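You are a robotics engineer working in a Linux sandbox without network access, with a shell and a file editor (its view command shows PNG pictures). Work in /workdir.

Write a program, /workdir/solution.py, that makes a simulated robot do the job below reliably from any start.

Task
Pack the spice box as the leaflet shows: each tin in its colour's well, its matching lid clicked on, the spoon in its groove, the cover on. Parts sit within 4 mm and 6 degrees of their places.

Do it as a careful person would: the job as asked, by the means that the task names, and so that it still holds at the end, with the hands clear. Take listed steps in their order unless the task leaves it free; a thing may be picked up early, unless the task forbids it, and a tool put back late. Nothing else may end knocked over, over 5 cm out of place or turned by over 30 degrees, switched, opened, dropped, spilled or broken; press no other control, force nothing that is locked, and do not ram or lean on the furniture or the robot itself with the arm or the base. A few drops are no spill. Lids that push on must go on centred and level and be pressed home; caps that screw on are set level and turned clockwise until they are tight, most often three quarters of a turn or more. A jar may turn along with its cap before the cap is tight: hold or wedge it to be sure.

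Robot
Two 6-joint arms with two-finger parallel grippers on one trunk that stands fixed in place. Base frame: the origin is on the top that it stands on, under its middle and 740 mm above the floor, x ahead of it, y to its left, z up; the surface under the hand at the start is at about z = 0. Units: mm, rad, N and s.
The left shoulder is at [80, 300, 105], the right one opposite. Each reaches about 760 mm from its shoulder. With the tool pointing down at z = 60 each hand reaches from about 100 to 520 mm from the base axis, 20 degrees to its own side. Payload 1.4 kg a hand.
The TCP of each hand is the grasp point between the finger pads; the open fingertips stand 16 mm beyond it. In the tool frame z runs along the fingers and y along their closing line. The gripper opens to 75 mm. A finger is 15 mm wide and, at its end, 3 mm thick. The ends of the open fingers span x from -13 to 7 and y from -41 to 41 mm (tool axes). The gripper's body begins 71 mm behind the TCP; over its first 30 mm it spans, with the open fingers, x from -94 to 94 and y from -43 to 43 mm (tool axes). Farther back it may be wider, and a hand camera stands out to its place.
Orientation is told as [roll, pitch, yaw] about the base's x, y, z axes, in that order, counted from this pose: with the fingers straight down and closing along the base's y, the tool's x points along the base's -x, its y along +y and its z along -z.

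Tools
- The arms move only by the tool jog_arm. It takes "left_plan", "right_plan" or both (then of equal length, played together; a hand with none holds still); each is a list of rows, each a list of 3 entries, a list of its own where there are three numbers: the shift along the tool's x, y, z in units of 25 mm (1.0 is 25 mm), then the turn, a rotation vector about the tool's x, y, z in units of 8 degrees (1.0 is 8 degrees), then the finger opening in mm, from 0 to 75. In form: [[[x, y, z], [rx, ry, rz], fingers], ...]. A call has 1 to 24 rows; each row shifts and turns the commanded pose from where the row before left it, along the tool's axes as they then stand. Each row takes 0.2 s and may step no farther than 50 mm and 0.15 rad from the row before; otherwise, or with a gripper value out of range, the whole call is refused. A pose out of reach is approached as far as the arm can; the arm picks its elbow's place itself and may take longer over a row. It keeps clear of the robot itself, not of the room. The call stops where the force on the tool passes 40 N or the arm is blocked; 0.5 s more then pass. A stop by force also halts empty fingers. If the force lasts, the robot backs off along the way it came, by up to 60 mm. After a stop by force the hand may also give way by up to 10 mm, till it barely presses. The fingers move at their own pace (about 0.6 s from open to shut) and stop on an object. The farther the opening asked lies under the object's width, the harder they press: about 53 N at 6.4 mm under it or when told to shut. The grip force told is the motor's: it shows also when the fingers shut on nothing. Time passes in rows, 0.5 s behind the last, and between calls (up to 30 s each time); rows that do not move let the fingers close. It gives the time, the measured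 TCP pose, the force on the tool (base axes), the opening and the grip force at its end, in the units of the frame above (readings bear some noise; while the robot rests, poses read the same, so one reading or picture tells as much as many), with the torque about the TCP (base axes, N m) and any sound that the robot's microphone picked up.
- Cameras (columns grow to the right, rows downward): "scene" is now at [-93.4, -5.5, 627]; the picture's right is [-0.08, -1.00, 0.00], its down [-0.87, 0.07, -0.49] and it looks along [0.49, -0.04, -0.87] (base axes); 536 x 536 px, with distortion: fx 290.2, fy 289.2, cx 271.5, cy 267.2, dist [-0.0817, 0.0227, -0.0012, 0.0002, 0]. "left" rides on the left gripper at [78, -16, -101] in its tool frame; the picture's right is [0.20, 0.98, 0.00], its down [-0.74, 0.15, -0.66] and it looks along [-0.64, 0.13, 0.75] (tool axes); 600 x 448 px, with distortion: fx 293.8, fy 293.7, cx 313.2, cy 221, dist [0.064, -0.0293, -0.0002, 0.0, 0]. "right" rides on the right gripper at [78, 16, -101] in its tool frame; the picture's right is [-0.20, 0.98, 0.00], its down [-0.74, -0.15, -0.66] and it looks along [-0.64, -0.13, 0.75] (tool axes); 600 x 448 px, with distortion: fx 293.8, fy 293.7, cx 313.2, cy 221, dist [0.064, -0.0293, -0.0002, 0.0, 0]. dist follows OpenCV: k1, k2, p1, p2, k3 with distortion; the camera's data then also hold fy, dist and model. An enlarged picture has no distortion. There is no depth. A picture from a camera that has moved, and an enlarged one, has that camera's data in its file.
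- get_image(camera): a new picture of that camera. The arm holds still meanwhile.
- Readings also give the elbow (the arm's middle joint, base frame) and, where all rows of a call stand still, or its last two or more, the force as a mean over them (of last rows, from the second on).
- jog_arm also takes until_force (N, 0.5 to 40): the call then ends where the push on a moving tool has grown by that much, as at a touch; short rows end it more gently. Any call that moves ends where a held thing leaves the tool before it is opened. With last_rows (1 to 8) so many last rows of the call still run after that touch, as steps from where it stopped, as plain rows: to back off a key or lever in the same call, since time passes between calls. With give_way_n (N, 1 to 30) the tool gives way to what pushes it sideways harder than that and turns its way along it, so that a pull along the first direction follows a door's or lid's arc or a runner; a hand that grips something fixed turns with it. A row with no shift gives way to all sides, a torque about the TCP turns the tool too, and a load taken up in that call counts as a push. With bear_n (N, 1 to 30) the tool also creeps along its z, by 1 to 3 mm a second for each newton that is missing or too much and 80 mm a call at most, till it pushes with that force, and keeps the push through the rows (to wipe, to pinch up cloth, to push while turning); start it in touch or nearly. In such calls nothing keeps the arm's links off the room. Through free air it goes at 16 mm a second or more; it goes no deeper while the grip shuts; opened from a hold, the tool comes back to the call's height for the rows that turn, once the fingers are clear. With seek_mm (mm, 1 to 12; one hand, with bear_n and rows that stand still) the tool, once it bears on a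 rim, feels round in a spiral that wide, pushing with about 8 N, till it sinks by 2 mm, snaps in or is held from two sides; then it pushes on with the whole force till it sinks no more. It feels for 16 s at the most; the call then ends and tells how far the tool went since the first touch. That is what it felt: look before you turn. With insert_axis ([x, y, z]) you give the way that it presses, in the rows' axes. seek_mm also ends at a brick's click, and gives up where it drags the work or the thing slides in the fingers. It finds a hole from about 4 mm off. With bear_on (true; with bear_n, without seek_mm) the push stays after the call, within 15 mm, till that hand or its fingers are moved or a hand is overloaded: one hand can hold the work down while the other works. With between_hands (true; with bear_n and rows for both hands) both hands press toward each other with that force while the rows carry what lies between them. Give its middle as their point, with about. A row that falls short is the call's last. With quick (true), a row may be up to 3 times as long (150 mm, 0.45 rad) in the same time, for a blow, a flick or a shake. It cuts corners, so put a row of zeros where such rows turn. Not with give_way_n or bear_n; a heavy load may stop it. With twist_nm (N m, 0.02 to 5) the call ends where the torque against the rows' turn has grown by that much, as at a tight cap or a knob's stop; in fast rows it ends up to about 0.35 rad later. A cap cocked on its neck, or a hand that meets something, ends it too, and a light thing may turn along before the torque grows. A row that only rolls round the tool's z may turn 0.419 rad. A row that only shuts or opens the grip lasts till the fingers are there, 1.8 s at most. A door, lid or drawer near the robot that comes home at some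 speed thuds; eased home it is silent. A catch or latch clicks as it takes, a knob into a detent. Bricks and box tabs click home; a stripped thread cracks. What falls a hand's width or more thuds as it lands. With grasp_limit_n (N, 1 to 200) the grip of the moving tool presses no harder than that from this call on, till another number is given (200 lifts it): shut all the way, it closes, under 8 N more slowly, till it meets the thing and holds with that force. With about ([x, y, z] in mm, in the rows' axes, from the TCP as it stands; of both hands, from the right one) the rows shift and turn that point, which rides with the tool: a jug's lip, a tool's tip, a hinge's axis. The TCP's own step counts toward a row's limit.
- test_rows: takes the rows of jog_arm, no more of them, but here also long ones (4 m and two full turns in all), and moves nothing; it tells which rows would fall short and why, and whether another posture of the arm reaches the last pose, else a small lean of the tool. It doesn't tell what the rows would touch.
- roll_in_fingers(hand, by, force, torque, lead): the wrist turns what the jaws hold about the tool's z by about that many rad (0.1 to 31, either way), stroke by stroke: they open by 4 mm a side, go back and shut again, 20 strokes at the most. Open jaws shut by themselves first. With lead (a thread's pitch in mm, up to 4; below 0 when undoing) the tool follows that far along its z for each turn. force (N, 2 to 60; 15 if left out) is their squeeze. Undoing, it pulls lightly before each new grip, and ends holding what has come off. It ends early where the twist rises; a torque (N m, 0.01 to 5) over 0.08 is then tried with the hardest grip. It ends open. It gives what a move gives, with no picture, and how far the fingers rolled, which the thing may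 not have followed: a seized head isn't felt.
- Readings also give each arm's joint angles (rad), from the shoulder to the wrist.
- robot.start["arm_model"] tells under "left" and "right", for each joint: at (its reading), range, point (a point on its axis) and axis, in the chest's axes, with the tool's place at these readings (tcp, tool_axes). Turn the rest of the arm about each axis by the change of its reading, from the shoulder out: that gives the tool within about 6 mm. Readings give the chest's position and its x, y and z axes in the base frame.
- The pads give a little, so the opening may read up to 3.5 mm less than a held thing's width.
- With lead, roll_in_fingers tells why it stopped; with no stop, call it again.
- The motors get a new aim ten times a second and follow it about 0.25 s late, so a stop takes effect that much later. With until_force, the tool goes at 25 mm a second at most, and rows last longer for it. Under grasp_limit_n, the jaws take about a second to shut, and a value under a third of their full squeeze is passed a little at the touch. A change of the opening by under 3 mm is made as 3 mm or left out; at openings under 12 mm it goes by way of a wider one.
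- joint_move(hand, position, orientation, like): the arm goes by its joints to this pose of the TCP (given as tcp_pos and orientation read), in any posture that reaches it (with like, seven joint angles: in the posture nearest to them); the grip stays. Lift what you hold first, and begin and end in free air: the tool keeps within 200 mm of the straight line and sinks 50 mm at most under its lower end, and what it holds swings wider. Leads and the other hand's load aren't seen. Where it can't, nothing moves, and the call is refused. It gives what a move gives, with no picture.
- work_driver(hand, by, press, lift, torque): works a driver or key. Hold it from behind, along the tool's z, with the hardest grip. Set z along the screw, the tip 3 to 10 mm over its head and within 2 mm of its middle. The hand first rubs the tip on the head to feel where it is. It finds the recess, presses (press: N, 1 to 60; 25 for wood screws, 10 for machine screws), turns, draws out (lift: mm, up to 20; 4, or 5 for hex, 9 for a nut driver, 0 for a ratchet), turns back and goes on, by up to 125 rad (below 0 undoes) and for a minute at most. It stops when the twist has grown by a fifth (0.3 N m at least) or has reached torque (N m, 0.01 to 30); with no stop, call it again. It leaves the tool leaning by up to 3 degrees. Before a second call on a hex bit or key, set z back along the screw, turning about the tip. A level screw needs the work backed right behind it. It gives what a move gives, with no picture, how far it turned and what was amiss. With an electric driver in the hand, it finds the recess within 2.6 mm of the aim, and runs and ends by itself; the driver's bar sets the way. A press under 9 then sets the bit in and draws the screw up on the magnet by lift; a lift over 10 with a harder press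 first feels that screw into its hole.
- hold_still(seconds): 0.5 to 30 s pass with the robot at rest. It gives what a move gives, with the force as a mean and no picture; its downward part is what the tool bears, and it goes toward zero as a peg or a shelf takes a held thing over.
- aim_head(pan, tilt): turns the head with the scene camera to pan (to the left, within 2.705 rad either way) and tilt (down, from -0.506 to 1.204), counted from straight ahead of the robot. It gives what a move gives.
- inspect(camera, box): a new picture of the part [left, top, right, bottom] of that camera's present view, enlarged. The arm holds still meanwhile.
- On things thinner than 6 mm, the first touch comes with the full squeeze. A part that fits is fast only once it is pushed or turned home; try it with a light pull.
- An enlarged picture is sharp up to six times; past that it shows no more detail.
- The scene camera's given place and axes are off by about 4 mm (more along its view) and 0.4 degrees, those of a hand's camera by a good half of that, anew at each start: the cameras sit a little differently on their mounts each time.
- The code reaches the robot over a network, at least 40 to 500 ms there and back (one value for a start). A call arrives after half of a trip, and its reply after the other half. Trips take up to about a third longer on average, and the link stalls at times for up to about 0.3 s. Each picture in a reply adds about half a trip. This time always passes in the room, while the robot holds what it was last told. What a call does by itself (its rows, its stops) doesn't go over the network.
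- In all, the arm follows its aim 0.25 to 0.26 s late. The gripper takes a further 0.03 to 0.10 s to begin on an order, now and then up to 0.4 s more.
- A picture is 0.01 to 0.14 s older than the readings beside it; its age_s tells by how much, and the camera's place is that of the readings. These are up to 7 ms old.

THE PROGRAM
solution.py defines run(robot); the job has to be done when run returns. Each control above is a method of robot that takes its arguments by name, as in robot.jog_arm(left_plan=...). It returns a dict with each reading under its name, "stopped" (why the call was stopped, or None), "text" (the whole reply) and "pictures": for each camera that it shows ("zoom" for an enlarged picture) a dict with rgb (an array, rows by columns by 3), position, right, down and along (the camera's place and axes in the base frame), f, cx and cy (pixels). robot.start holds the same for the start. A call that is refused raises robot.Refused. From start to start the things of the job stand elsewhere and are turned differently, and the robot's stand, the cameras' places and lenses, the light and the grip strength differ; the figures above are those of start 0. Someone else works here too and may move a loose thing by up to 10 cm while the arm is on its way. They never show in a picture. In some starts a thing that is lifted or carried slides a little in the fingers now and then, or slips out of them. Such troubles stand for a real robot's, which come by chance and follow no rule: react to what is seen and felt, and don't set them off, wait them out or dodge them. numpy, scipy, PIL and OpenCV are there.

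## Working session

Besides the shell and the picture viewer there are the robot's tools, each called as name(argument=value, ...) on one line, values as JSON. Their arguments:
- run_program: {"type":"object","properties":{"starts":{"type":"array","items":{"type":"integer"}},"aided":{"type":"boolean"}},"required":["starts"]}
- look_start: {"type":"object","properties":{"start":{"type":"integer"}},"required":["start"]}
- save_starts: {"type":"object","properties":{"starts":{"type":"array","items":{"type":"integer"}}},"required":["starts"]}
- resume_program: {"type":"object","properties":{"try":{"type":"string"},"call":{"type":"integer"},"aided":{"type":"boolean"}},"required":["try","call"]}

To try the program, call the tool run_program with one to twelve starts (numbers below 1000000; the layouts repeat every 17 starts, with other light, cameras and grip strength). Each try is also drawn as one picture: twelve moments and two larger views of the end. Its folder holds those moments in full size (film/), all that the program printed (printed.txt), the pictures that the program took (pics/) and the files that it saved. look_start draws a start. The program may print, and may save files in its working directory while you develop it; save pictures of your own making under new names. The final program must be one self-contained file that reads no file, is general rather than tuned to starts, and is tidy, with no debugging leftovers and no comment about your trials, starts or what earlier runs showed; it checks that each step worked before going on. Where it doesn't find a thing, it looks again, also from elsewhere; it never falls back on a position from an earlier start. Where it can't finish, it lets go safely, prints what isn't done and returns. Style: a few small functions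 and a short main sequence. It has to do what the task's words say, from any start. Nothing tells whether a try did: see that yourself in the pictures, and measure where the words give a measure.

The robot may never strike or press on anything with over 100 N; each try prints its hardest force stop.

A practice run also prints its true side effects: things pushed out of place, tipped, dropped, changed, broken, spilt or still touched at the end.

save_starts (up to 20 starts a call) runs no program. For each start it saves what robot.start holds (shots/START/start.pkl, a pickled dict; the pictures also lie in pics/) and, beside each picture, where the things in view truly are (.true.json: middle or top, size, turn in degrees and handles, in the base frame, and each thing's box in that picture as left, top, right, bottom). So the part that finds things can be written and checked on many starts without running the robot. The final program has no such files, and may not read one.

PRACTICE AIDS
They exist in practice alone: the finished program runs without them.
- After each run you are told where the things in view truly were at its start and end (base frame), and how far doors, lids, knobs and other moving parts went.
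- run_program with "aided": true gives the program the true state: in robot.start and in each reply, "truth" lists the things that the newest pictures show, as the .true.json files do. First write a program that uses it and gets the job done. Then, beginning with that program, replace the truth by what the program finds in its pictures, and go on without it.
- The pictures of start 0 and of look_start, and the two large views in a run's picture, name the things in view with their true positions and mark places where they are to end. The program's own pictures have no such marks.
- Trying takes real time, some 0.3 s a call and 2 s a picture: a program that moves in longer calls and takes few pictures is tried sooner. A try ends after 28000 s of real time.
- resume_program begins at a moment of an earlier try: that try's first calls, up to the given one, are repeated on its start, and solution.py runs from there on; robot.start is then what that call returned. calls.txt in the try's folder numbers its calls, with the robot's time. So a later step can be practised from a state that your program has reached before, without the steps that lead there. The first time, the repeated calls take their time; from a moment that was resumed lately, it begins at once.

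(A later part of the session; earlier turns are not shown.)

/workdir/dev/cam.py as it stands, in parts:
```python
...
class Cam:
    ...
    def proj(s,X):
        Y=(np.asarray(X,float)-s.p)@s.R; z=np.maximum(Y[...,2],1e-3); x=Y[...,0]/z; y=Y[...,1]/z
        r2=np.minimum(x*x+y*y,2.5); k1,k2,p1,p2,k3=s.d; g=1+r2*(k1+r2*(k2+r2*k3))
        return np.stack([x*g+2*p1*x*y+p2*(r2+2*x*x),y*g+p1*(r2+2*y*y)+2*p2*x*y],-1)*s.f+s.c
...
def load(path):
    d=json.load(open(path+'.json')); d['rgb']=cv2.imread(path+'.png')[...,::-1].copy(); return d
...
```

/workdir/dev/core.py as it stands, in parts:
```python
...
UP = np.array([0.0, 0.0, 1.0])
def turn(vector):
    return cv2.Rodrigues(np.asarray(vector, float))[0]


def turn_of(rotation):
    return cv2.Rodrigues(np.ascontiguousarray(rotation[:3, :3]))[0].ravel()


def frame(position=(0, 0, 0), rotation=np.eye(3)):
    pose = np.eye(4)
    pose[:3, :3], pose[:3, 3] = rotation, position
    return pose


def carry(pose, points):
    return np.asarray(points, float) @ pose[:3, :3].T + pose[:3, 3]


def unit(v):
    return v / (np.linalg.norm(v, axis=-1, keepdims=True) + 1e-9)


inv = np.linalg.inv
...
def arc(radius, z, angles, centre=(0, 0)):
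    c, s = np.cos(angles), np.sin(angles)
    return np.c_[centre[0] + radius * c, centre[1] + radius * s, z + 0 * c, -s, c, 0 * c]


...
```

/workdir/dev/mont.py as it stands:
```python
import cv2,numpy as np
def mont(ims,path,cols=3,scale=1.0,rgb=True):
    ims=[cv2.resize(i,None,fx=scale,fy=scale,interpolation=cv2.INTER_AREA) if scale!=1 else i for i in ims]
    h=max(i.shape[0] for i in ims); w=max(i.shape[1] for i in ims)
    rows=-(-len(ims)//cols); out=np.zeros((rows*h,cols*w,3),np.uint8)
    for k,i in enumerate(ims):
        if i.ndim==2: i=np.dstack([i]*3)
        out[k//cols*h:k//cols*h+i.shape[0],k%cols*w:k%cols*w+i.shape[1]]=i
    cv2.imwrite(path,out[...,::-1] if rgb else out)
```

View /workdir/tmp/a.png

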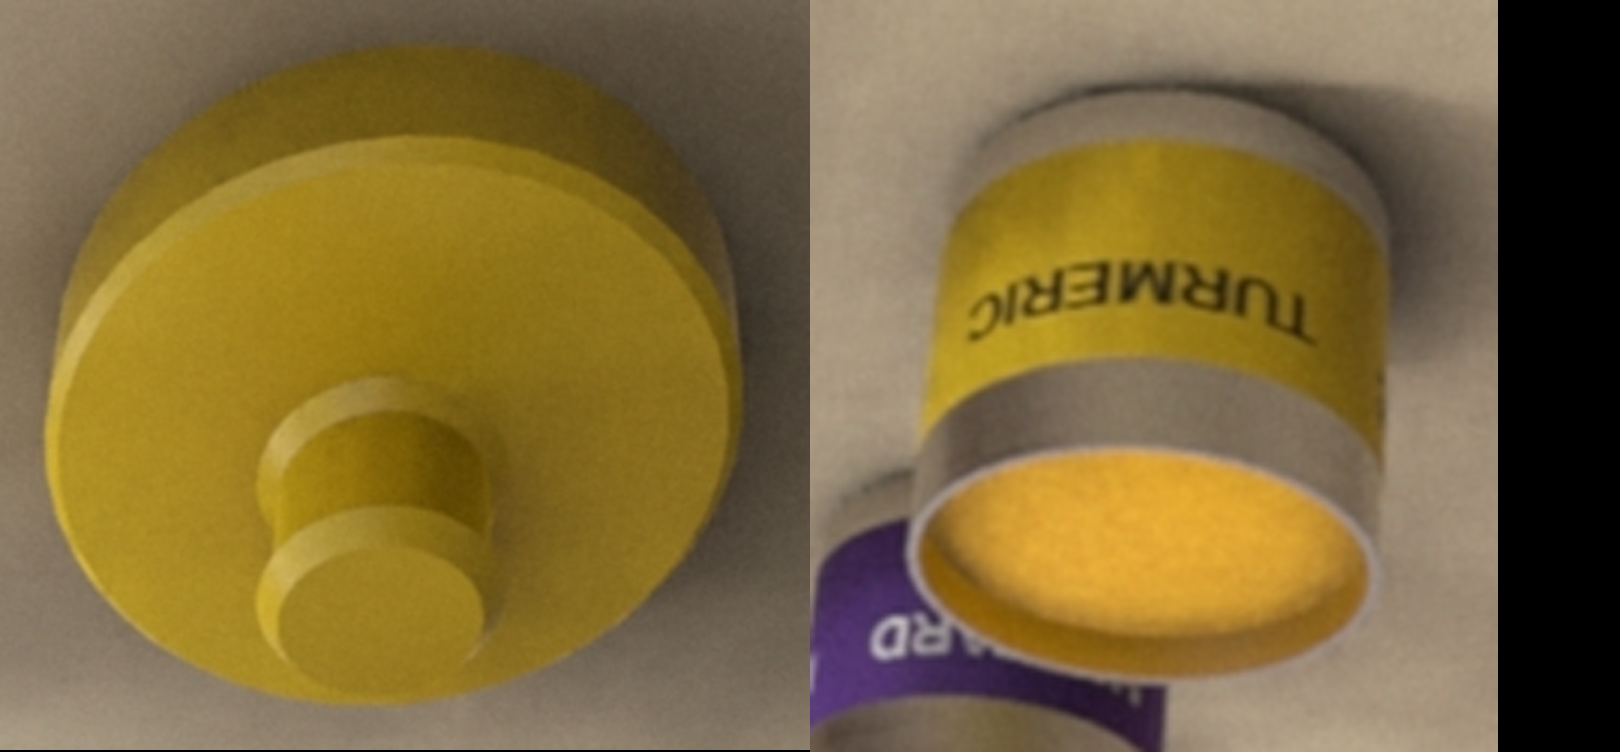

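```bash
cd /workdir; cat > tmp/g2.py <<'E'
import sys; sys.path.insert(0,'/workdir/dev')
from core import *; from cam import Cam
import pickle
np.set_printoptions(suppress=True,precision=2,linewidth=200)
L=[l for l in pickle.load(open('/workdir/runs/004_start2/log.pkl','rb')) if l['kind']=='pic']
def solve(i,org,k,groups,circles,x0,p0):
    c=Cam(L[i]['pic'])
    def res(x):
        T=frame(x[:3],turn([x[3],x[4],0])); out=[]
        for g,(r,z) in zip(groups,circles(x[5:])):
            uv=(np.array(g)+.5)/k-.5+org; d=c.ray(uv)@T[:3,:3]; o=carry(inv(T),c.p)
            P=c.proj(carry(T,arc(r,z,np.linspace(0,2*np.pi,3000))[:,:3]))
            X=o+d*((z-o[2])/d[:,2])[:,None]; sg=np.sign(np.hypot(X[:,0],X[:,1])-r)
            out+=list(sg*np.linalg.norm(uv[:,None]-P,axis=2).min(1))
        return np.array(out)
    s=least_squares(res,np.r_[p0,0,0,x0],diff_step=None,x_scale=np.r_[1,1,1,.02,.02,np.ones(len(x0))])
    print(s.x[:3],np.degrees(s.x[3:5]),circles(s.x[5:].round(2)),np.abs(s.fun).mean())
solve(8,(280,30),3,[[(420,43),(250,88),(130,190),(600,82),(690,160)],[(420,134),(250,170),(100,290),(600,175),(700,280),(45,440),(742,390)],[(420,161),(250,198),(110,315),(600,205),(700,310),(58,450),(728,420),(370,705),(200,660),(600,625)],[(385,376),(257,480),(300,405)],[(385,409),(272,490),(488,480)],[(380,505),(256,600),(300,530),(470,535)],[(380,546),(279,620),(484,615),(380,690)]],
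  lambda x:[(25,0),(25,x[0]),(x[1],x[2]),(x[3],x[2]),(x[4],x[5]),(x[6],x[7]),(x[8],x[9])],[9,24,10,8,7,12,8,22,6.5,24],(211,206,0))
G=[[(1170,92),(1020,120),(1320,140)],[(1165,138),(1020,168),(960,212),(1320,185),(1380,245)],[(1150,357),(1000,385),(930,428),(1300,400),(1370,455)],[(1140,449),(1000,474),(920,550),(1300,490),(1369,570),(1150,676),(1000,643),(1300,648)],[(908,548),(1380,570),(1150,682),(1140,443)],[(1150,635),(1000,605),(1300,605)]]
solve(14,(260,265),4.3,[[(a-810,b) for a,b in g] for g in G],lambda x:[(22,x[4]),(22.1,x[0]),(22.1,x[1]),(x[2],40),(22,40),(x[2],x[3])],[6,30,21,35,0],(360,285,0))
E
python3 tmp/g2.py | sed 's/np.float64//g'
```

```text
[217.78 214.58  -8.64] [0.21 4.17] [(25, 0), (25, (8.97)), ((24.05), (10.19)), ((8.97), (10.19)), ((-830.53), (-913.36)), ((-735.28), (-740.23)), ((7.09), (24.17))] 2.973893791583562
[358.35 283.29 -13.6 ] [-0.41  4.15] [(22, (2.04)), (22.1, (7.56)), (22.1, (31.49)), ((21.01), 40), (22, 40), ((21.01), (54.5))] 1.044572520617295
```

```bash
cd /workdir; sed -i 's/out+=list(sg\*np.linalg.norm(uv\[:,None\]-P,axis=2).min(1))/out+=list(np.hypot(X[:,0],X[:,1])-r)/; s/(211,206,0))/(218,214,-8))/; s/(360,285,0))/(358,283,-13))/' tmp/g2.py; python3 tmp/g2.py | sed 's/np.float64//g'
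```

```text
[218.05 215.05  -8.53] [2.52 2.78] [(25, 0), (25, (9.11)), ((23.9), (10.05)), ((8.89), (10.05)), ((7.86), (12.45)), ((8.67), (22.61)), ((6.99), (24.3))] 0.1983024503284666
[359.49 283.6  -14.02] [0.2  3.34] [(22, (1.67)), (22.1, (7.25)), (22.1, (31.57)), ((20.72), 40), (22, 40), ((20.72), (35.37))] 0.2071127367988381
```

```bash
cd /workdir
cat > dev/surv.py <<'E'
from scipy.spatial.transform import Rotation as Rot
import pickle
JOINTS = [0, 1, 3, 4, 5, 6]
DOWN = np.diag([-1.0, 1.0, -1.0])
LOG=[]
def hand_pose(position, yaw, lean, roll=0.0):
    yaw, lean, roll = np.radians([yaw, lean, roll])
    return frame(position, turn(UP * yaw) @ turn([0, -lean, 0]) @ turn([roll, 0, 0]) @ DOWN)
def gap(a, b):
    return np.r_[b[:3, 3] - a[:3, 3], turn_of(b[:3, :3] @ a[:3, :3].T)]
class Arm:
    def __init__(self, robot, side):
        self.robot, self.side = robot, side
        model, chest = robot.start['arm_model'][side], np.array(robot.start['chest position'])
        self.rest, self.limits = np.array(model['at'])[JOINTS], np.array(model['range'])[JOINTS]
        self.points, self.axes = np.array(model['point'])[JOINTS] + chest, unit(np.array(model['axis'])[JOINTS])
        self.tool = frame(model['tcp'] + chest, turn(turn_of(np.array(model['tool_axes']).T)))
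        self.aim=self.tool; self.last=robot.start; self.grip=75
    def go(self,T):
        g=gap(self.aim,T); n=int(max(1,np.ceil(np.linalg.norm(g[:3])/40),np.ceil(np.linalg.norm(g[3:])/.14))); rows=[]; A=self.aim
        for k in range(1,n+1):
            B=frame(self.aim[:3,3]+g[:3]*k/n,turn(g[3:]*k/n)@self.aim[:3,:3]); D=inv(A)@B; A=B
            rows.append([(D[:3,3]/25).tolist(),(np.degrees(turn_of(D))/8).tolist(),self.grip])
        t=self.robot.test_rows(**{self.side+'_plan':rows[:24]})['text']
        if 'short' in t and 'would fall short' in t: print(self.side,T[:3,3],t); return False
        for i in range(0,n,24): self.last=self.robot.jog_arm(**{self.side+'_plan':rows[i:i+24]})
        self.aim=T
        if self.last['stopped']: print(self.last['stopped'])
        return True
    def pic(self,box=(0,0,600,448)):
        r=self.robot.inspect(camera=self.side,box=list(box))
        LOG.append(dict(kind='pic',side=self.side,pic=r['pictures']['zoom'],truth=r.get('truth'),r={k:v for k,v in self.last.items() if k not in('pictures','truth')}))
def run(robot):
    import sys; sys.stdout=open('out.txt','w')
    L,R=Arm(robot,'left'),Arm(robot,'right')
    for A,poses in ((L,[((330,200,170),-20,10),((340,110,170),0,15),((400,150,150),-60,20),((450,300,170),0,20),((300,330,200),5,10),((180,310,180),5,5),((170,130,180),-58,5),((230,300,150),0,10)]),
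                    (R,[((330,-20,160),15,15),((340,40,160),50,20),((290,50,170),80,15),((150,-170,180),55,5),((180,-320,180),-10,5),((300,-310,200),0,10),((450,-370,170),-10,20)])):
        for p,yaw,lean in poses:
            if A.go(hand_pose(p,yaw,lean)): A.pic()
    pickle.dump(dict(start=robot.start,log=LOG),open('log.pkl','wb'))
E
cat dev/core.py dev/surv.py > solution.py
```

```text
(no output)
```

run_program(starts=[7,13], aided=true)

```text
start 7: the program ran to its end; ended at 25 s after 41 calls; force stops 0; side effects: none; picture: runs/007_start7/film.png
truly, at the start (base frame, mm): spice box middle [408.0, 111.0, 14.0], turned -88.0 degrees; yellow turmeric tin middle [358.0, 273.0, 20.0], turned -104.0 degrees; black pepper tin middle [373.0, -383.0, 20.0], turned -93.0 degrees; red chilli tin middle [437.0, 396.0, 20.0], turned -74.0 degrees; green fennel tin middle [266.0, 284.0, 20.0], turned -107.0 degrees; white salt tin middle [442.0, -388.0, 20.0], turned -112.0 degrees; brown cumin tin middle [359.0, 367.0, 20.0], turned -74.0 degrees; orange sambar tin middle [225.0, -288.0, 20.0], turned -54.0 degrees; purple mustard tin middle [442.0, 271.0, 20.0], turned -90.0 degrees; blue dal tin middle [155.0, 284.0, 20.0], turned -54.0 degrees; spice spoon middle [604.0, 174.0, 10.0], turned -74.0 degrees; spice box cover middle [404.0, -230.0, 40.0], turned -92.0 degrees; yellow tin lid middle [221.0, 187.0, 12.0], turned 32.0 degrees; black tin lid middle [478.0, -65.0, 12.0], turned 30.0 degrees; red tin lid middle [511.0, 264.0, 12.0], turned 4.0 degrees; green tin lid middle [142.0, -127.0, 12.0], turned 34.0 degrees
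truly, at the end (base frame, mm): spice box middle [408.0, 111.0, 14.0], turned -88.0 degrees; yellow turmeric tin middle [358.0, 273.0, 20.0], turned -104.0 degrees; black pepper tin middle [373.0, -383.0, 20.0], turned -93.0 degrees; red chilli tin middle [437.0, 396.0, 20.0], turned -74.0 degrees; green fennel tin middle [266.0, 284.0, 20.0], turned -107.0 degrees; white salt tin middle [442.0, -388.0, 20.0], turned -112.0 degrees; brown cumin tin middle [359.0, 367.0, 20.0], turned -74.0 degrees; orange sambar tin middle [225.0, -288.0, 20.0], turned -54.0 degrees; purple mustard tin middle [442.0, 271.0, 20.0], turned -90.0 degrees; blue dal tin middle [155.0, 284.0, 20.0], turned -54.0 degrees; spice spoon middle [604.0, 174.0, 10.0], turned -74.0 degrees; spice box cover middle [404.0, -230.0, 40.0], turned -92.0 degrees; yellow tin lid middle [221.0, 187.0, 12.0], turned 32.0 degrees; black tin lid middle [478.0, -65.0, 12.0], turned 30.0 degrees; red tin lid middle [511.0, 264.0, 12.0], turned 4.0 degrees; green tin lid middle [142.0, -127.0, 12.0], turned 34.0 degrees

start 13: the program ran to its end; ended at 37 s after 41 calls; force stops 0; side effects: none; picture: runs/007_start13/film.png
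truly, at the start (base frame, mm): spice box middle [410.0, 98.0, 14.0], turned -89.0 degrees; yellow turmeric tin middle [339.0, 255.0, 20.0], turned -84.0 degrees; black pepper tin middle [345.0, -397.0, 20.0], turned -89.0 degrees; red chilli tin middle [414.0, 335.0, 20.0], turned -88.0 degrees; green fennel tin middle [258.0, 255.0, 20.0], turned -86.0 degrees; white salt tin middle [438.0, -396.0, 20.0], turned -80.0 degrees; brown cumin tin middle [340.0, 398.0, 20.0], turned -86.0 degrees; orange sambar tin middle [214.0, -416.0, 20.0], turned -110.0 degrees; purple mustard tin middle [436.0, 257.0, 20.0], turned -102.0 degrees; blue dal tin middle [177.0, 338.0, 20.0], turned -76.0 degrees; spice spoon middle [608.0, 176.0, 10.0], turned -92.0 degrees; spice box cover middle [407.0, -237.0, 40.0], turned -94.0 degrees; yellow tin lid middle [236.0, 171.0, 12.0], turned -21.0 degrees; black tin lid middle [431.0, -81.0, 12.0], turned -7.0 degrees; red tin lid middle [515.0, 258.0, 12.0], turned 16.0 degrees; green tin lid middle [95.0, -118.0, 12.0], turned 36.0 degrees
truly, at the end (base frame, mm): spice box middle [410.0, 98.0, 14.0], turned -89.0 degrees; yellow turmeric tin middle [339.0, 255.0, 20.0], turned -84.0 degrees; black pepper tin middle [345.0, -397.0, 20.0], turned -89.0 degrees; red chilli tin middle [414.0, 335.0, 20.0], turned -88.0 degrees; green fennel tin middle [258.0, 255.0, 20.0], turned -86.0 degrees; white salt tin middle [438.0, -396.0, 20.0], turned -80.0 degrees; brown cumin tin middle [340.0, 398.0, 20.0], turned -86.0 degrees; purple mustard tin middle [436.0, 257.0, 20.0], turned -102.0 degrees; blue dal tin middle [177.0, 338.0, 20.0], turned -76.0 degrees; spice spoon middle [608.0, 176.0, 10.0], turned -92.0 degrees; spice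 box cover middle [407.0, -237.0, 40.0], turned -94.0 degrees; yellow tin lid middle [236.0, 171.0, 12.0], turned -21.0 degrees; black tin lid middle [431.0, -81.0, 12.0], turned -7.0 degrees; red tin lid middle [515.0, 258.0, 12.0], turned 16.0 degrees; green tin lid middle [95.0, -118.0, 12.0], turned 36.0 degrees; white tin lid middle [499.0, 382.0, 12.0], turned -32.0 degrees
```

```bash
cd /workdir; cat runs/007_start7/out.txt; python3 -c "
import pickle,sys
sys.path.insert(0,'dev')
from mont import mont
L=pickle.load(open('runs/007_start7/log.pkl','rb'))['log']
print({k:v for k,v in L[0]['pic'].items() if k!='rgb'},L[0]['pic']['rgb'].shape)
mont([l['pic']['rgb'] for l in L],'tmp/a.png',4,0.66)
"
```

```text
left [180. 310. 180.] left hand would fall short: row 4 (row 4: joint 4 at its end (1 is at the shoulder); short by 19.0 mm and 0.017 rad; no clear posture reaches the last pose from here; it does with the tool turned by [0.192, -0.175, 0.017] rad about the base axes)
right [ 180. -320.  180.] right hand would fall short: row 3, 4, 6 (row 3: joint 4 at its end (1 is at the shoulder); short by 17.0 mm and 0.122 rad; no clear posture reaches the last pose from here; it does with the tool turned by [0.157, -0.209, 0.017] rad about the base axes)
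{'position': array([240.9, 218. , 256.8]), 'right': array([ 0.1434,  0.9889, -0.0379]), 'down': array([ 0.6371, -0.063 ,  0.7682]), 'along': array([ 0.7573, -0.1343, -0.6391]), 'f': 300.5, 'cx': 313.4, 'cy': 220.2, 'age_s': 0.026} (447, 600, 3)
```

View /workdir/tmp/a.png

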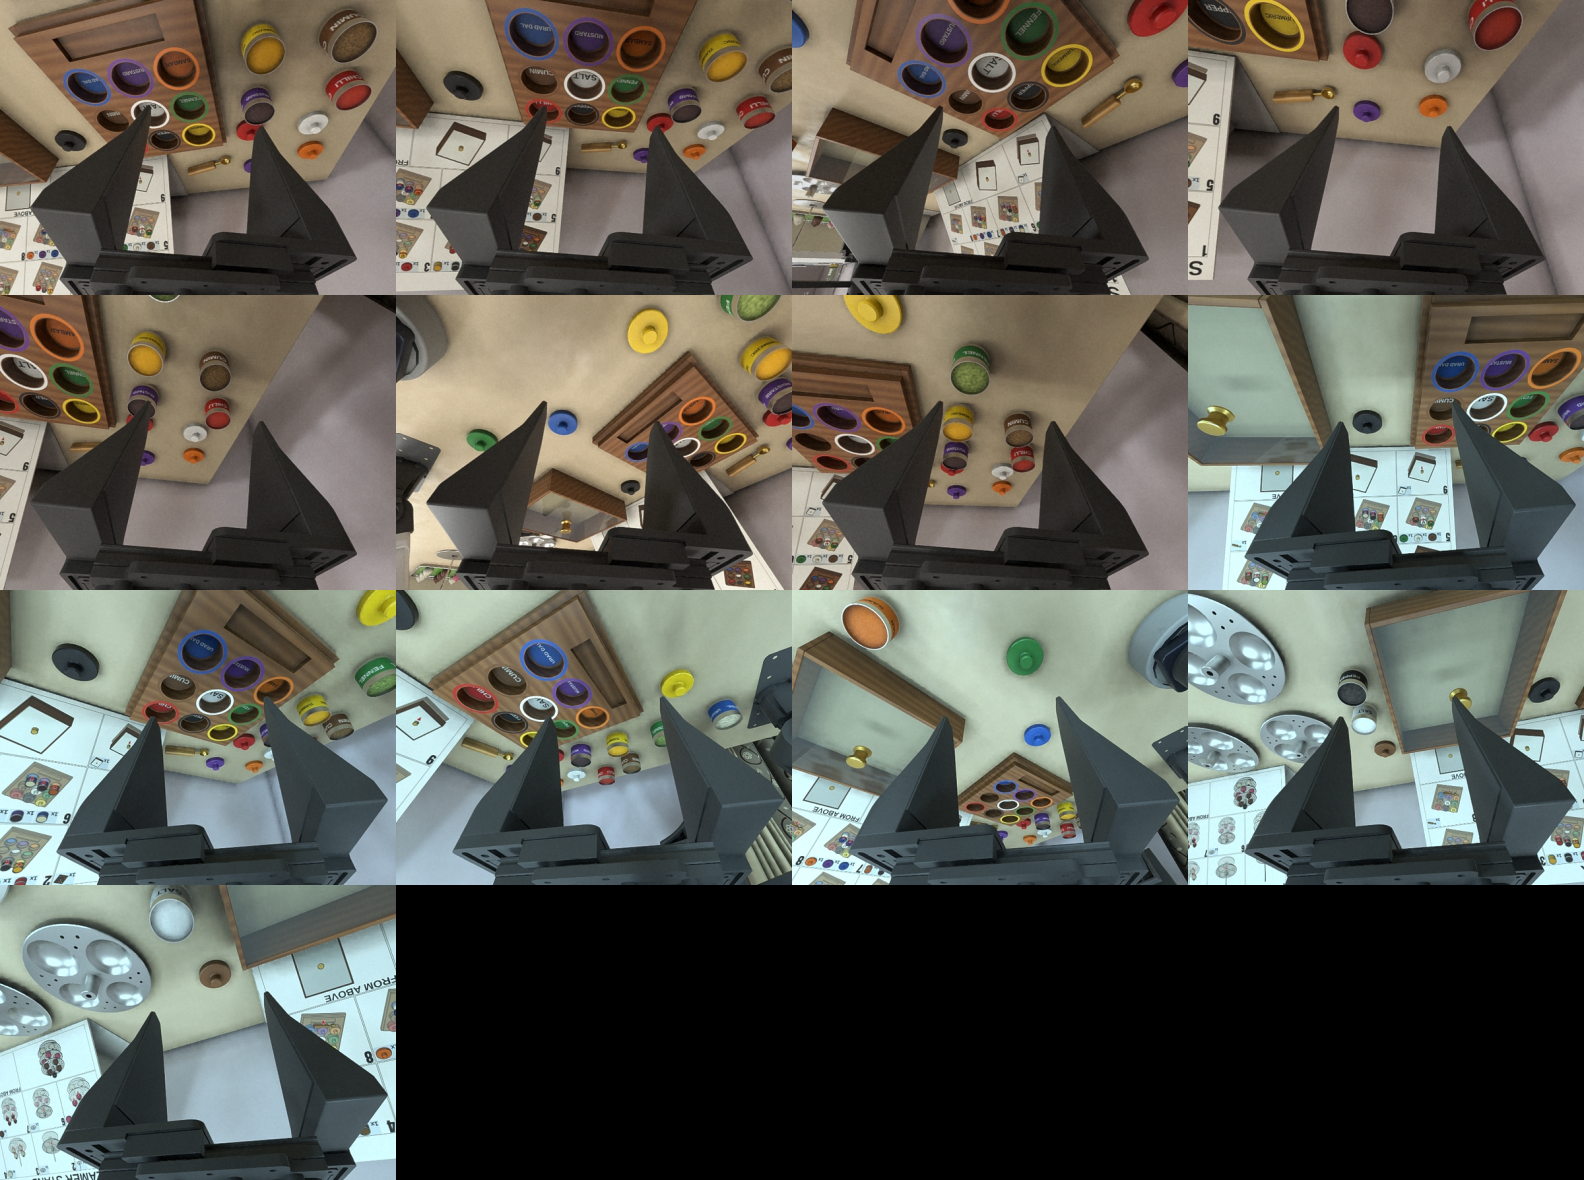

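```bash
cd /workdir; sed -i 's/((180,310,180),5,5)/((165,315,140),5,7)/; s/((180,-320,180),-10,5)/((165,-320,140),-10,7)/; s/((300,330,200),5,10),/((300,330,200),5,10),((230,330,160),5,10),/; s/,((230,300,150),0,10)\]/]/' dev/surv.py; cat dev/core.py dev/surv.py > solution.py
```

```text
(no output)
```

run_program(starts=[0,1,3,4,5,8,9,11,12,15], aided=true)

```text
start 0: the program ran to its end; ended at 36 s after 43 calls; force stops 0; side effects: none; picture: runs/008_start0/film.png
truly, at the start (base frame, mm): spice box middle [394.0, 114.0, 14.0], turned -94.0 degrees; yellow turmeric tin middle [367.0, 268.0, 20.0], turned -83.0 degrees; black pepper tin middle [226.0, -306.0, 20.0], turned -65.0 degrees; red chilli tin middle [433.0, 364.0, 20.0], turned -85.0 degrees; green fennel tin middle [216.0, 248.0, 20.0], turned -75.0 degrees; white salt tin middle [433.0, -402.0, 20.0], turned -90.0 degrees; brown cumin tin middle [352.0, 364.0, 20.0], turned -77.0 degrees; purple mustard tin middle [445.0, 290.0, 20.0], turned -82.0 degrees; blue dal tin middle [272.0, 338.0, 20.0], turned -82.0 degrees; spice spoon middle [607.0, 169.0, 10.0], turned -79.0 degrees; spice box cover middle [410.0, -254.0, 40.0], turned -91.0 degrees; yellow tin lid middle [174.0, 175.0, 12.0], turned -13.0 degrees; black tin lid middle [489.0, -47.0, 12.0], turned 21.0 degrees; red tin lid middle [522.0, 283.0, 12.0], turned 9.0 degrees; green tin lid middle [135.0, -82.0, 12.0], turned -20.0 degrees; white tin lid middle [523.0, 360.0, 12.0], turned 6.0 degrees
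truly, at the end (base frame, mm): spice box middle [394.0, 114.0, 14.0], turned -94.0 degrees; yellow turmeric tin middle [367.0, 268.0, 20.0], turned -83.0 degrees; black pepper tin middle [226.0, -306.0, 20.0], turned -65.0 degrees; red chilli tin middle [433.0, 364.0, 20.0], turned -85.0 degrees; green fennel tin middle [216.0, 248.0, 20.0], turned -75.0 degrees; white salt tin middle [433.0, -402.0, 20.0], turned -90.0 degrees; brown cumin tin middle [352.0, 364.0, 20.0], turned -77.0 degrees; purple mustard tin middle [445.0, 290.0, 20.0], turned -82.0 degrees; blue dal tin middle [272.0, 338.0, 20.0], turned -82.0 degrees; spice box cover middle [410.0, -254.0, 40.0], turned -91.0 degrees; yellow tin lid middle [174.0, 175.0, 12.0], turned -13.0 degrees; black tin lid middle [489.0, -47.0, 12.0], turned 21.0 degrees; red tin lid middle [522.0, 283.0, 12.0], turned 9.0 degrees; green tin lid middle [135.0, -82.0, 12.0], turned -20.0 degrees; white tin lid middle [523.0, 360.0, 12.0], turned 6.0 degrees; brown tin lid middle [618.0, -387.0, 12.0], turned -19.0 degrees

start 1: the program ran to its end; ended at 41 s after 43 calls; force stops 0; side effects: none; picture: runs/008_start1/film.png
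truly, at the start (base frame, mm): spice box middle [407.0, 112.0, 14.0], turned -88.0 degrees; yellow turmeric tin middle [359.0, 263.0, 20.0], turned -91.0 degrees; black pepper tin middle [366.0, -396.0, 20.0], turned -81.0 degrees; red chilli tin middle [448.0, 345.0, 20.0], turned -87.0 degrees; green fennel tin middle [249.0, 267.0, 20.0], turned -55.0 degrees; white salt tin middle [432.0, -397.0, 20.0], turned -88.0 degrees; brown cumin tin middle [374.0, 393.0, 20.0], turned -104.0 degrees; orange sambar tin middle [194.0, -335.0, 20.0], turned -89.0 degrees; purple mustard tin middle [429.0, 269.0, 20.0], turned -102.0 degrees; blue dal tin middle [283.0, 361.0, 20.0], turned -111.0 degrees; spice spoon middle [584.0, 180.0, 10.0], turned -77.0 degrees; spice box cover middle [389.0, -249.0, 40.0], turned -89.0 degrees; yellow tin lid middle [192.0, 167.0, 12.0], turned -22.0 degrees; black tin lid middle [486.0, -47.0, 12.0], turned 14.0 degrees; red tin lid middle [498.0, 264.0, 12.0], turned 0.0 degrees; green tin lid middle [103.0, -110.0, 12.0], turned 1.0 degrees
truly, at the end (base frame, mm): spice box middle [407.0, 112.0, 14.0], turned -88.0 degrees; yellow turmeric tin middle [359.0, 263.0, 20.0], turned -91.0 degrees; black pepper tin middle [366.0, -396.0, 20.0], turned -81.0 degrees; red chilli tin middle [448.0, 345.0, 20.0], turned -87.0 degrees; green fennel tin middle [249.0, 267.0, 20.0], turned -55.0 degrees; white salt tin middle [432.0, -397.0, 20.0], turned -88.0 degrees; brown cumin tin middle [374.0, 393.0, 20.0], turned -104.0 degrees; orange sambar tin middle [194.0, -335.0, 20.0], turned -89.0 degrees; purple mustard tin middle [429.0, 269.0, 20.0], turned -102.0 degrees; blue dal tin middle [283.0, 361.0, 20.0], turned -111.0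 degrees; spice spoon middle [584.0, 180.0, 10.0], turned -77.0 degrees; spice box cover middle [389.0, -249.0, 40.0], turned -89.0 degrees; black tin lid middle [486.0, -47.0, 12.0], turned 14.0 degrees; red tin lid middle [498.0, 264.0, 12.0], turned 0.0 degrees; green tin lid middle [103.0, -110.0, 12.0], turned 1.0 degrees; white tin lid middle [519.0, 360.0, 12.0], turned 12.0 degrees

start 3: the program ran to its end; ended at 28 s after 43 calls; force stops 0; side effects: none; picture: runs/008_start3/film.png
truly, at the start (base frame, mm): spice box middle [396.0, 108.0, 14.0], turned -89.0 degrees; yellow turmeric tin middle [347.0, 273.0, 20.0], turned -90.0 degrees; black pepper tin middle [340.0, -391.0, 20.0], turned -85.0 degrees; red chilli tin middle [442.0, 385.0, 20.0], turned -114.0 degrees; green fennel tin middle [228.0, 280.0, 20.0], turned -110.0 degrees; white salt tin middle [407.0, -388.0, 20.0], turned -93.0 degrees; brown cumin tin middle [359.0, 370.0, 20.0], turned -103.0 degrees; orange sambar tin middle [218.0, -366.0, 20.0], turned -99.0 degrees; purple mustard tin middle [442.0, 290.0, 20.0], turned -76.0 degrees; blue dal tin middle [241.0, 380.0, 20.0], turned -99.0 degrees; spice spoon middle [560.0, 170.0, 10.0], turned -76.0 degrees; spice box cover middle [399.0, -238.0, 40.0], turned -88.0 degrees; yellow tin lid middle [184.0, 207.0, 12.0], turned 12.0 degrees; black tin lid middle [491.0, -72.0, 12.0], turned 22.0 degrees; red tin lid middle [512.0, 273.0, 12.0], turned 0.0 degrees; green tin lid middle [102.0, -107.0, 12.0], turned 34.0 degrees
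truly, at the end (base frame, mm): spice box middle [396.0, 108.0, 14.0], turned -89.0 degrees; yellow turmeric tin middle [347.0, 273.0, 20.0], turned -90.0 degrees; black pepper tin middle [340.0, -391.0, 20.0], turned -85.0 degrees; red chilli tin middle [442.0, 385.0, 20.0], turned -114.0 degrees; green fennel tin middle [228.0, 280.0, 20.0], turned -110.0 degrees; white salt tin middle [407.0, -388.0, 20.0], turned -93.0 degrees; brown cumin tin middle [359.0, 370.0, 20.0], turned -103.0 degrees; orange sambar tin middle [218.0, -366.0, 20.0], turned -99.0 degrees; purple mustard tin middle [442.0, 290.0, 20.0], turned -76.0 degrees; blue dal tin middle [241.0, 380.0, 20.0], turned -99.0 degrees; spice spoon middle [560.0, 170.0, 10.0], turned -76.0 degrees; spice box cover middle [399.0, -238.0, 40.0], turned -88.0 degrees; yellow tin lid middle [184.0, 207.0, 12.0], turned 12.0 degrees; black tin lid middle [491.0, -72.0, 12.0], turned 22.0 degrees; red tin lid middle [512.0, 273.0, 12.0], turned 0.0 degrees; green tin lid middle [102.0, -107.0, 12.0], turned 34.0 degrees

start 4: the program ran to its end; ended at 27 s after 43 calls; force stops 0; side effects: none; picture: runs/008_start4/film.png
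truly, at the start (base frame, mm): spice box middle [411.0, 105.0, 14.0], turned -89.0 degrees; yellow turmeric tin middle [360.0, 260.0, 20.0], turned -60.0 degrees; black pepper tin middle [366.0, -390.0, 20.0], turned -104.0 degrees; red chilli tin middle [436.0, 340.0, 20.0], turned -71.0 degrees; green fennel tin middle [285.0, 253.0, 20.0], turned -93.0 degrees; white salt tin middle [443.0, -386.0, 20.0], turned -87.0 degrees; brown cumin tin middle [340.0, 366.0, 20.0], turned -79.0 degrees; purple mustard tin middle [433.0, 273.0, 20.0], turned -90.0 degrees; blue dal tin middle [242.0, 356.0, 20.0], turned -78.0 degrees; spice spoon middle [609.0, 179.0, 10.0], turned -103.0 degrees; spice box cover middle [409.0, -235.0, 40.0], turned -92.0 degrees; yellow tin lid middle [211.0, 203.0, 12.0], turned 1.0 degrees; black tin lid middle [472.0, -75.0, 12.0], turned 35.0 degrees; red tin lid middle [522.0, 281.0, 12.0], turned 11.0 degrees; green tin lid middle [144.0, -82.0, 12.0], turned 14.0 degrees; white tin lid middle [516.0, 397.0, 12.0], turned -17.0 degrees
truly, at the end (base frame, mm): spice box middle [411.0, 105.0, 14.0], turned -89.0 degrees; yellow turmeric tin middle [360.0, 260.0, 20.0], turned -60.0 degrees; black pepper tin middle [366.0, -390.0, 20.0], turned -104.0 degrees; red chilli tin middle [436.0, 340.0, 20.0], turned -71.0 degrees; green fennel tin middle [285.0, 253.0, 20.0], turned -93.0 degrees; white salt tin middle [443.0, -386.0, 20.0], turned -87.0 degrees; brown cumin tin middle [340.0, 366.0, 20.0], turned -79.0 degrees; purple mustard tin middle [433.0, 273.0, 20.0], turned -90.0 degrees; blue dal tin middle [242.0, 356.0, 20.0], turned -78.0 degrees; spice box cover middle [409.0, -235.0, 40.0], turned -92.0 degrees; yellow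 tin lid middle [211.0, 203.0, 12.0], turned 1.0 degrees; black tin lid middle [472.0, -75.0, 12.0], turned 35.0 degrees; red tin lid middle [522.0, 281.0, 12.0], turned 11.0 degrees; green tin lid middle [144.0, -82.0, 12.0], turned 14.0 degrees; white tin lid middle [516.0, 397.0, 12.0], turned -17.0 degrees; brown tin lid middle [522.0, -389.0, 12.0], turned -10.0 degrees

start 5: the program ran to its end; ended at 45 s after 43 calls; force stops 0; side effects: none; picture: runs/008_start5/film.png
truly, at the start (base frame, mm): spice box middle [397.0, 111.0, 14.0], turned -87.0 degrees; yellow turmeric tin middle [368.0, 263.0, 20.0], turned -96.0 degrees; black pepper tin middle [352.0, -380.0, 20.0], turned -91.0 degrees; red chilli tin middle [425.0, 376.0, 20.0], turned -83.0 degrees; green fennel tin middle [197.0, 245.0, 20.0], turned -119.0 degrees; white salt tin middle [447.0, -399.0, 20.0], turned -92.0 degrees; brown cumin tin middle [339.0, 347.0, 20.0], turned -98.0 degrees; purple mustard tin middle [438.0, 295.0, 20.0], turned -68.0 degrees; blue dal tin middle [205.0, 350.0, 20.0], turned -99.0 degrees; spice spoon middle [586.0, 177.0, 10.0], turned -57.0 degrees; spice box cover middle [403.0, -224.0, 40.0], turned -86.0 degrees; yellow tin lid middle [208.0, 171.0, 12.0], turned 0.0 degrees; black tin lid middle [433.0, -47.0, 12.0], turned -18.0 degrees; red tin lid middle [521.0, 278.0, 12.0], turned 5.0 degrees; green tin lid middle [168.0, -97.0, 12.0], turned -11.0 degrees; white tin lid middle [511.0, 370.0, 12.0], turned 11.0 degrees
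truly, at the end (base frame, mm): spice box middle [397.0, 111.0, 14.0], turned -87.0 degrees; yellow turmeric tin middle [368.0, 263.0, 20.0], turned -96.0 degrees; black pepper tin middle [352.0, -380.0, 20.0], turned -91.0 degrees; red chilli tin middle [425.0, 376.0, 20.0], turned -83.0 degrees; green fennel tin middle [197.0, 245.0, 20.0], turned -119.0 degrees; white salt tin middle [447.0, -399.0, 20.0], turned -92.0 degrees; brown cumin tin middle [339.0, 347.0, 20.0], turned -98.0 degrees; orange sambar tin middle [175.0, -363.0, 20.0], turned -95.0 degrees; purple mustard tin middle [438.0, 295.0, 20.0], turned -68.0 degrees; blue dal tin middle [205.0, 350.0, 20.0], turned -99.0 degrees; spice box cover middle [403.0, -224.0, 40.0], turned -86.0 degrees; yellow tin lid middle [208.0, 171.0, 12.0], turned 0.0 degrees; black tin lid middle [433.0, -47.0, 12.0], turned -18.0 degrees; red tin lid middle [521.0, 278.0, 12.0], turned 5.0 degrees; green tin lid middle [168.0, -97.0, 12.0], turned -11.0 degrees; white tin lid middle [511.0, 370.0, 12.0], turned 11.0 degrees

start 8: the program ran to its end; ended at 28 s after 43 calls; force stops 0; side effects: none; picture: runs/008_start8/film.png
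truly, at the start (base frame, mm): spice box middle [397.0, 106.0, 14.0], turned -87.0 degrees; yellow turmeric tin middle [339.0, 268.0, 20.0], turned -105.0 degrees; black pepper tin middle [354.0, -400.0, 20.0], turned -95.0 degrees; red chilli tin middle [432.0, 345.0, 20.0], turned -109.0 degrees; green fennel tin middle [264.0, 266.0, 20.0], turned -123.0 degrees; white salt tin middle [433.0, -402.0, 20.0], turned -90.0 degrees; brown cumin tin middle [346.0, 398.0, 20.0], turned -107.0 degrees; orange sambar tin middle [178.0, -276.0, 20.0], turned -73.0 degrees; purple mustard tin middle [428.0, 274.0, 20.0], turned -107.0 degrees; blue dal tin middle [262.0, 357.0, 20.0], turned -84.0 degrees; spice spoon middle [570.0, 166.0, 10.0], turned -82.0 degrees; spice box cover middle [405.0, -250.0, 40.0], turned -93.0 degrees; yellow tin lid middle [223.0, 174.0, 12.0], turned 8.0 degrees; black tin lid middle [432.0, -56.0, 12.0], turned 31.0 degrees; red tin lid middle [524.0, 270.0, 12.0], turned -3.0 degrees; green tin lid middle [132.0, -114.0, 12.0], turned 8.0 degrees
truly, at the end (base frame, mm): spice box middle [397.0, 106.0, 14.0], turned -87.0 degrees; yellow turmeric tin middle [339.0, 268.0, 20.0], turned -105.0 degrees; black pepper tin middle [354.0, -400.0, 20.0], turned -95.0 degrees; red chilli tin middle [432.0, 345.0, 20.0], turned -109.0 degrees; green fennel tin middle [264.0, 266.0, 20.0], turned -123.0 degrees; white salt tin middle [433.0, -402.0, 20.0], turned -90.0 degrees; brown cumin tin middle [346.0, 398.0, 20.0], turned -107.0 degrees; orange sambar tin middle [178.0, -276.0, 20.0], turned -73.0 degrees; purple mustard tin middle [428.0, 274.0, 20.0], turned -107.0 degrees; blue dal tin middle [262.0, 357.0, 20.0], turned -84.0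 degrees; spice spoon middle [570.0, 166.0, 10.0], turned -82.0 degrees; spice box cover middle [405.0, -250.0, 40.0], turned -93.0 degrees; yellow tin lid middle [223.0, 174.0, 12.0], turned 8.0 degrees; black tin lid middle [432.0, -56.0, 12.0], turned 31.0 degrees; red tin lid middle [524.0, 270.0, 12.0], turned -3.0 degrees; green tin lid middle [132.0, -114.0, 12.0], turned 8.0 degrees

start 9: the program ran to its end; ended at 27 s after 43 calls; force stops 0; side effects: none; picture: runs/008_start9/film.png
truly, at the start (base frame, mm): spice box middle [402.0, 110.0, 14.0], turned -96.0 degrees; yellow turmeric tin middle [350.0, 286.0, 20.0], turned -91.0 degrees; black pepper tin middle [341.0, -416.0, 20.0], turned -92.0 degrees; red chilli tin middle [445.0, 371.0, 20.0], turned -90.0 degrees; green fennel tin middle [235.0, 289.0, 20.0], turned -101.0 degrees; white salt tin middle [435.0, -397.0, 20.0], turned -87.0 degrees; brown cumin tin middle [350.0, 351.0, 20.0], turned -73.0 degrees; orange sambar tin middle [214.0, -276.0, 20.0], turned -72.0 degrees; purple mustard tin middle [427.0, 294.0, 20.0], turned -92.0 degrees; blue dal tin middle [221.0, 366.0, 20.0], turned -74.0 degrees; spice spoon middle [599.0, 173.0, 10.0], turned -70.0 degrees; spice box cover middle [396.0, -221.0, 40.0], turned -83.0 degrees; yellow tin lid middle [197.0, 179.0, 12.0], turned -4.0 degrees; black tin lid middle [508.0, -50.0, 12.0], turned -7.0 degrees; red tin lid middle [504.0, 275.0, 12.0], turned 1.0 degrees; green tin lid middle [105.0, -74.0, 12.0], turned 13.0 degrees
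truly, at the end (base frame, mm): spice box middle [402.0, 110.0, 14.0], turned -96.0 degrees; yellow turmeric tin middle [350.0, 286.0, 20.0], turned -91.0 degrees; black pepper tin middle [341.0, -416.0, 20.0], turned -92.0 degrees; red chilli tin middle [445.0, 371.0, 20.0], turned -90.0 degrees; green fennel tin middle [235.0, 289.0, 20.0], turned -101.0 degrees; white salt tin middle [435.0, -397.0, 20.0], turned -87.0 degrees; brown cumin tin middle [350.0, 351.0, 20.0], turned -73.0 degrees; orange sambar tin middle [214.0, -276.0, 20.0], turned -72.0 degrees; purple mustard tin middle [427.0, 294.0, 20.0], turned -92.0 degrees; blue dal tin middle [221.0, 366.0, 20.0], turned -74.0 degrees; spice spoon middle [599.0, 173.0, 10.0], turned -70.0 degrees; spice box cover middle [396.0, -221.0, 40.0], turned -83.0 degrees; yellow tin lid middle [197.0, 179.0, 12.0], turned -4.0 degrees; black tin lid middle [508.0, -50.0, 12.0], turned -7.0 degrees; red tin lid middle [504.0, 275.0, 12.0], turned 1.0 degrees; green tin lid middle [105.0, -74.0, 12.0], turned 13.0 degrees

start 11: the program ran to its end; ended at 28 s after 43 calls; force stops 0; side effects: none; picture: runs/008_start11/film.png
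truly, at the start (base frame, mm): spice box middle [389.0, 104.0, 14.0], turned -90.0 degrees; yellow turmeric tin middle [357.0, 271.0, 20.0], turned -77.0 degrees; black pepper tin middle [339.0, -404.0, 20.0], turned -96.0 degrees; red chilli tin middle [432.0, 363.0, 20.0], turned -113.0 degrees; green fennel tin middle [234.0, 276.0, 20.0], turned -67.0 degrees; white salt tin middle [404.0, -397.0, 20.0], turned -87.0 degrees; brown cumin tin middle [341.0, 383.0, 20.0], turned -100.0 degrees; orange sambar tin middle [159.0, -267.0, 20.0], turned -119.0 degrees; purple mustard tin middle [424.0, 259.0, 20.0], turned -101.0 degrees; blue dal tin middle [259.0, 378.0, 20.0], turned -78.0 degrees; spice spoon middle [593.0, 173.0, 10.0], turned -104.0 degrees; spice box cover middle [408.0, -248.0, 40.0], turned -91.0 degrees; yellow tin lid middle [217.0, 177.0, 12.0], turned 0.0 degrees; black tin lid middle [454.0, -53.0, 12.0], turned -26.0 degrees; red tin lid middle [504.0, 267.0, 12.0], turned -5.0 degrees; green tin lid middle [121.0, -66.0, 12.0], turned -23.0 degrees
truly, at the end (base frame, mm): spice box middle [389.0, 104.0, 14.0], turned -90.0 degrees; yellow turmeric tin middle [357.0, 271.0, 20.0], turned -77.0 degrees; black pepper tin middle [339.0, -404.0, 20.0], turned -96.0 degrees; red chilli tin middle [432.0, 363.0, 20.0], turned -113.0 degrees; white salt tin middle [404.0, -397.0, 20.0], turned -87.0 degrees; brown cumin tin middle [341.0, 383.0, 20.0], turned -100.0 degrees; orange sambar tin middle [159.0, -267.0, 20.0], turned -119.0 degrees; purple mustard tin middle [424.0, 259.0, 20.0], turned -101.0 degrees; spice spoon middle [593.0, 173.0, 10.0], turned -104.0 degrees; spice box cover middle [408.0, -248.0, 40.0], turned -91.0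 degrees; black tin lid middle [454.0, -53.0, 12.0], turned -26.0 degrees; red tin lid middle [504.0, 267.0, 12.0], turned -5.0 degrees; green tin lid middle [121.0, -66.0, 12.0], turned -23.0 degrees; white tin lid middle [520.0, 344.0, 12.0], turned 1.0 degrees; brown tin lid middle [589.0, -393.0, 12.0], turned 3.0 degrees; orange tin lid middle [677.0, 248.0, 12.0], turned -12.0 degrees

start 12: the program ran to its end; ended at 45 s after 43 calls; force stops 0; side effects: none; picture: runs/008_start12/film.png
truly, at the start (base frame, mm): spice box middle [400.0, 118.0, 14.0], turned -87.0 degrees; yellow turmeric tin middle [354.0, 271.0, 20.0], turned -79.0 degrees; black pepper tin middle [337.0, -421.0, 20.0], turned -95.0 degrees; red chilli tin middle [428.0, 389.0, 20.0], turned -86.0 degrees; green fennel tin middle [232.0, 254.0, 20.0], turned -102.0 degrees; white salt tin middle [440.0, -386.0, 20.0], turned -82.0 degrees; brown cumin tin middle [349.0, 394.0, 20.0], turned -95.0 degrees; orange sambar tin middle [175.0, -378.0, 20.0], turned -107.0 degrees; purple mustard tin middle [437.0, 281.0, 20.0], turned -109.0 degrees; spice spoon middle [601.0, 179.0, 10.0], turned -67.0 degrees; spice box cover middle [395.0, -229.0, 40.0], turned -94.0 degrees; yellow tin lid middle [191.0, 182.0, 12.0], turned 1.0 degrees; black tin lid middle [446.0, -43.0, 12.0], turned 33.0 degrees; red tin lid middle [510.0, 283.0, 12.0], turned 9.0 degrees; green tin lid middle [167.0, -85.0, 12.0], turned 2.0 degrees; white tin lid middle [510.0, 387.0, 12.0], turned -4.0 degrees
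truly, at the end (base frame, mm): spice box middle [400.0, 118.0, 14.0], turned -87.0 degrees; yellow turmeric tin middle [354.0, 271.0, 20.0], turned -79.0 degrees; black pepper tin middle [337.0, -421.0, 20.0], turned -95.0 degrees; red chilli tin middle [428.0, 389.0, 20.0], turned -86.0 degrees; green fennel tin middle [232.0, 254.0, 20.0], turned -102.0 degrees; white salt tin middle [440.0, -386.0, 20.0], turned -82.0 degrees; brown cumin tin middle [349.0, 394.0, 20.0], turned -95.0 degrees; orange sambar tin middle [175.0, -378.0, 20.0], turned -107.0 degrees; purple mustard tin middle [437.0, 281.0, 20.0], turned -109.0 degrees; spice spoon middle [601.0, 179.0, 10.0], turned -67.0 degrees; spice box cover middle [395.0, -229.0, 40.0], turned -94.0 degrees; red tin lid middle [510.0, 283.0, 12.0], turned 9.0 degrees; green tin lid middle [167.0, -85.0, 12.0], turned 2.0 degrees; white tin lid middle [510.0, 387.0, 12.0], turned -4.0 degrees; brown tin lid middle [507.0, -389.0, 12.0], turned 4.0 degrees; orange tin lid middle [586.0, 385.0, 12.0], turned 4.0 degrees

start 15: the program ran to its end; ended at 29 s after 43 calls; force stops 0; side effects: none; picture: runs/008_start15/film.png
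truly, at the start (base frame, mm): spice box middle [393.0, 93.0, 14.0], turned -95.0 degrees; yellow turmeric tin middle [367.0, 268.0, 20.0], turned -86.0 degrees; black pepper tin middle [347.0, -381.0, 20.0], turned -55.0 degrees; red chilli tin middle [427.0, 390.0, 20.0], turned -115.0 degrees; green fennel tin middle [262.0, 279.0, 20.0], turned -102.0 degrees; white salt tin middle [442.0, -379.0, 20.0], turned -90.0 degrees; brown cumin tin middle [347.0, 377.0, 20.0], turned -77.0 degrees; orange sambar tin middle [226.0, -369.0, 20.0], turned -115.0 degrees; purple mustard tin middle [447.0, 259.0, 20.0], turned -86.0 degrees; blue dal tin middle [157.0, 239.0, 20.0], turned -83.0 degrees; spice spoon middle [609.0, 182.0, 10.0], turned -61.0 degrees; spice box cover middle [395.0, -219.0, 40.0], turned -88.0 degrees; yellow tin lid middle [195.0, 166.0, 12.0], turned 5.0 degrees; black tin lid middle [494.0, -63.0, 12.0], turned -6.0 degrees; red tin lid middle [525.0, 277.0, 12.0], turned 0.0 degrees; green tin lid middle [129.0, -101.0, 12.0], turned 38.0 degrees
truly, at the end (base frame, mm): spice box middle [393.0, 93.0, 14.0], turned -95.0 degrees; yellow turmeric tin middle [367.0, 268.0, 20.0], turned -86.0 degrees; black pepper tin middle [347.0, -381.0, 20.0], turned -55.0 degrees; red chilli tin middle [427.0, 390.0, 20.0], turned -115.0 degrees; green fennel tin middle [262.0, 279.0, 20.0], turned -102.0 degrees; white salt tin middle [442.0, -379.0, 20.0], turned -90.0 degrees; brown cumin tin middle [347.0, 377.0, 20.0], turned -77.0 degrees; orange sambar tin middle [226.0, -369.0, 20.0], turned -115.0 degrees; purple mustard tin middle [447.0, 259.0, 20.0], turned -86.0 degrees; blue dal tin middle [157.0, 239.0, 20.0], turned -83.0 degrees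; spice spoon middle [609.0, 182.0, 10.0], turned -61.0 degrees; spice box cover middle [395.0, -219.0, 40.0], turned -88.0 degrees; yellow tin lid middle [195.0, 166.0, 12.0], turned 5.0 degrees; red tin lid middle [525.0, 277.0, 12.0], turned 0.0 degrees; green tin lid middle [129.0, -101.0, 12.0], turned 38.0 degrees; white tin lid middle [519.0, 355.0, 12.0], turned -4.0 degrees
```

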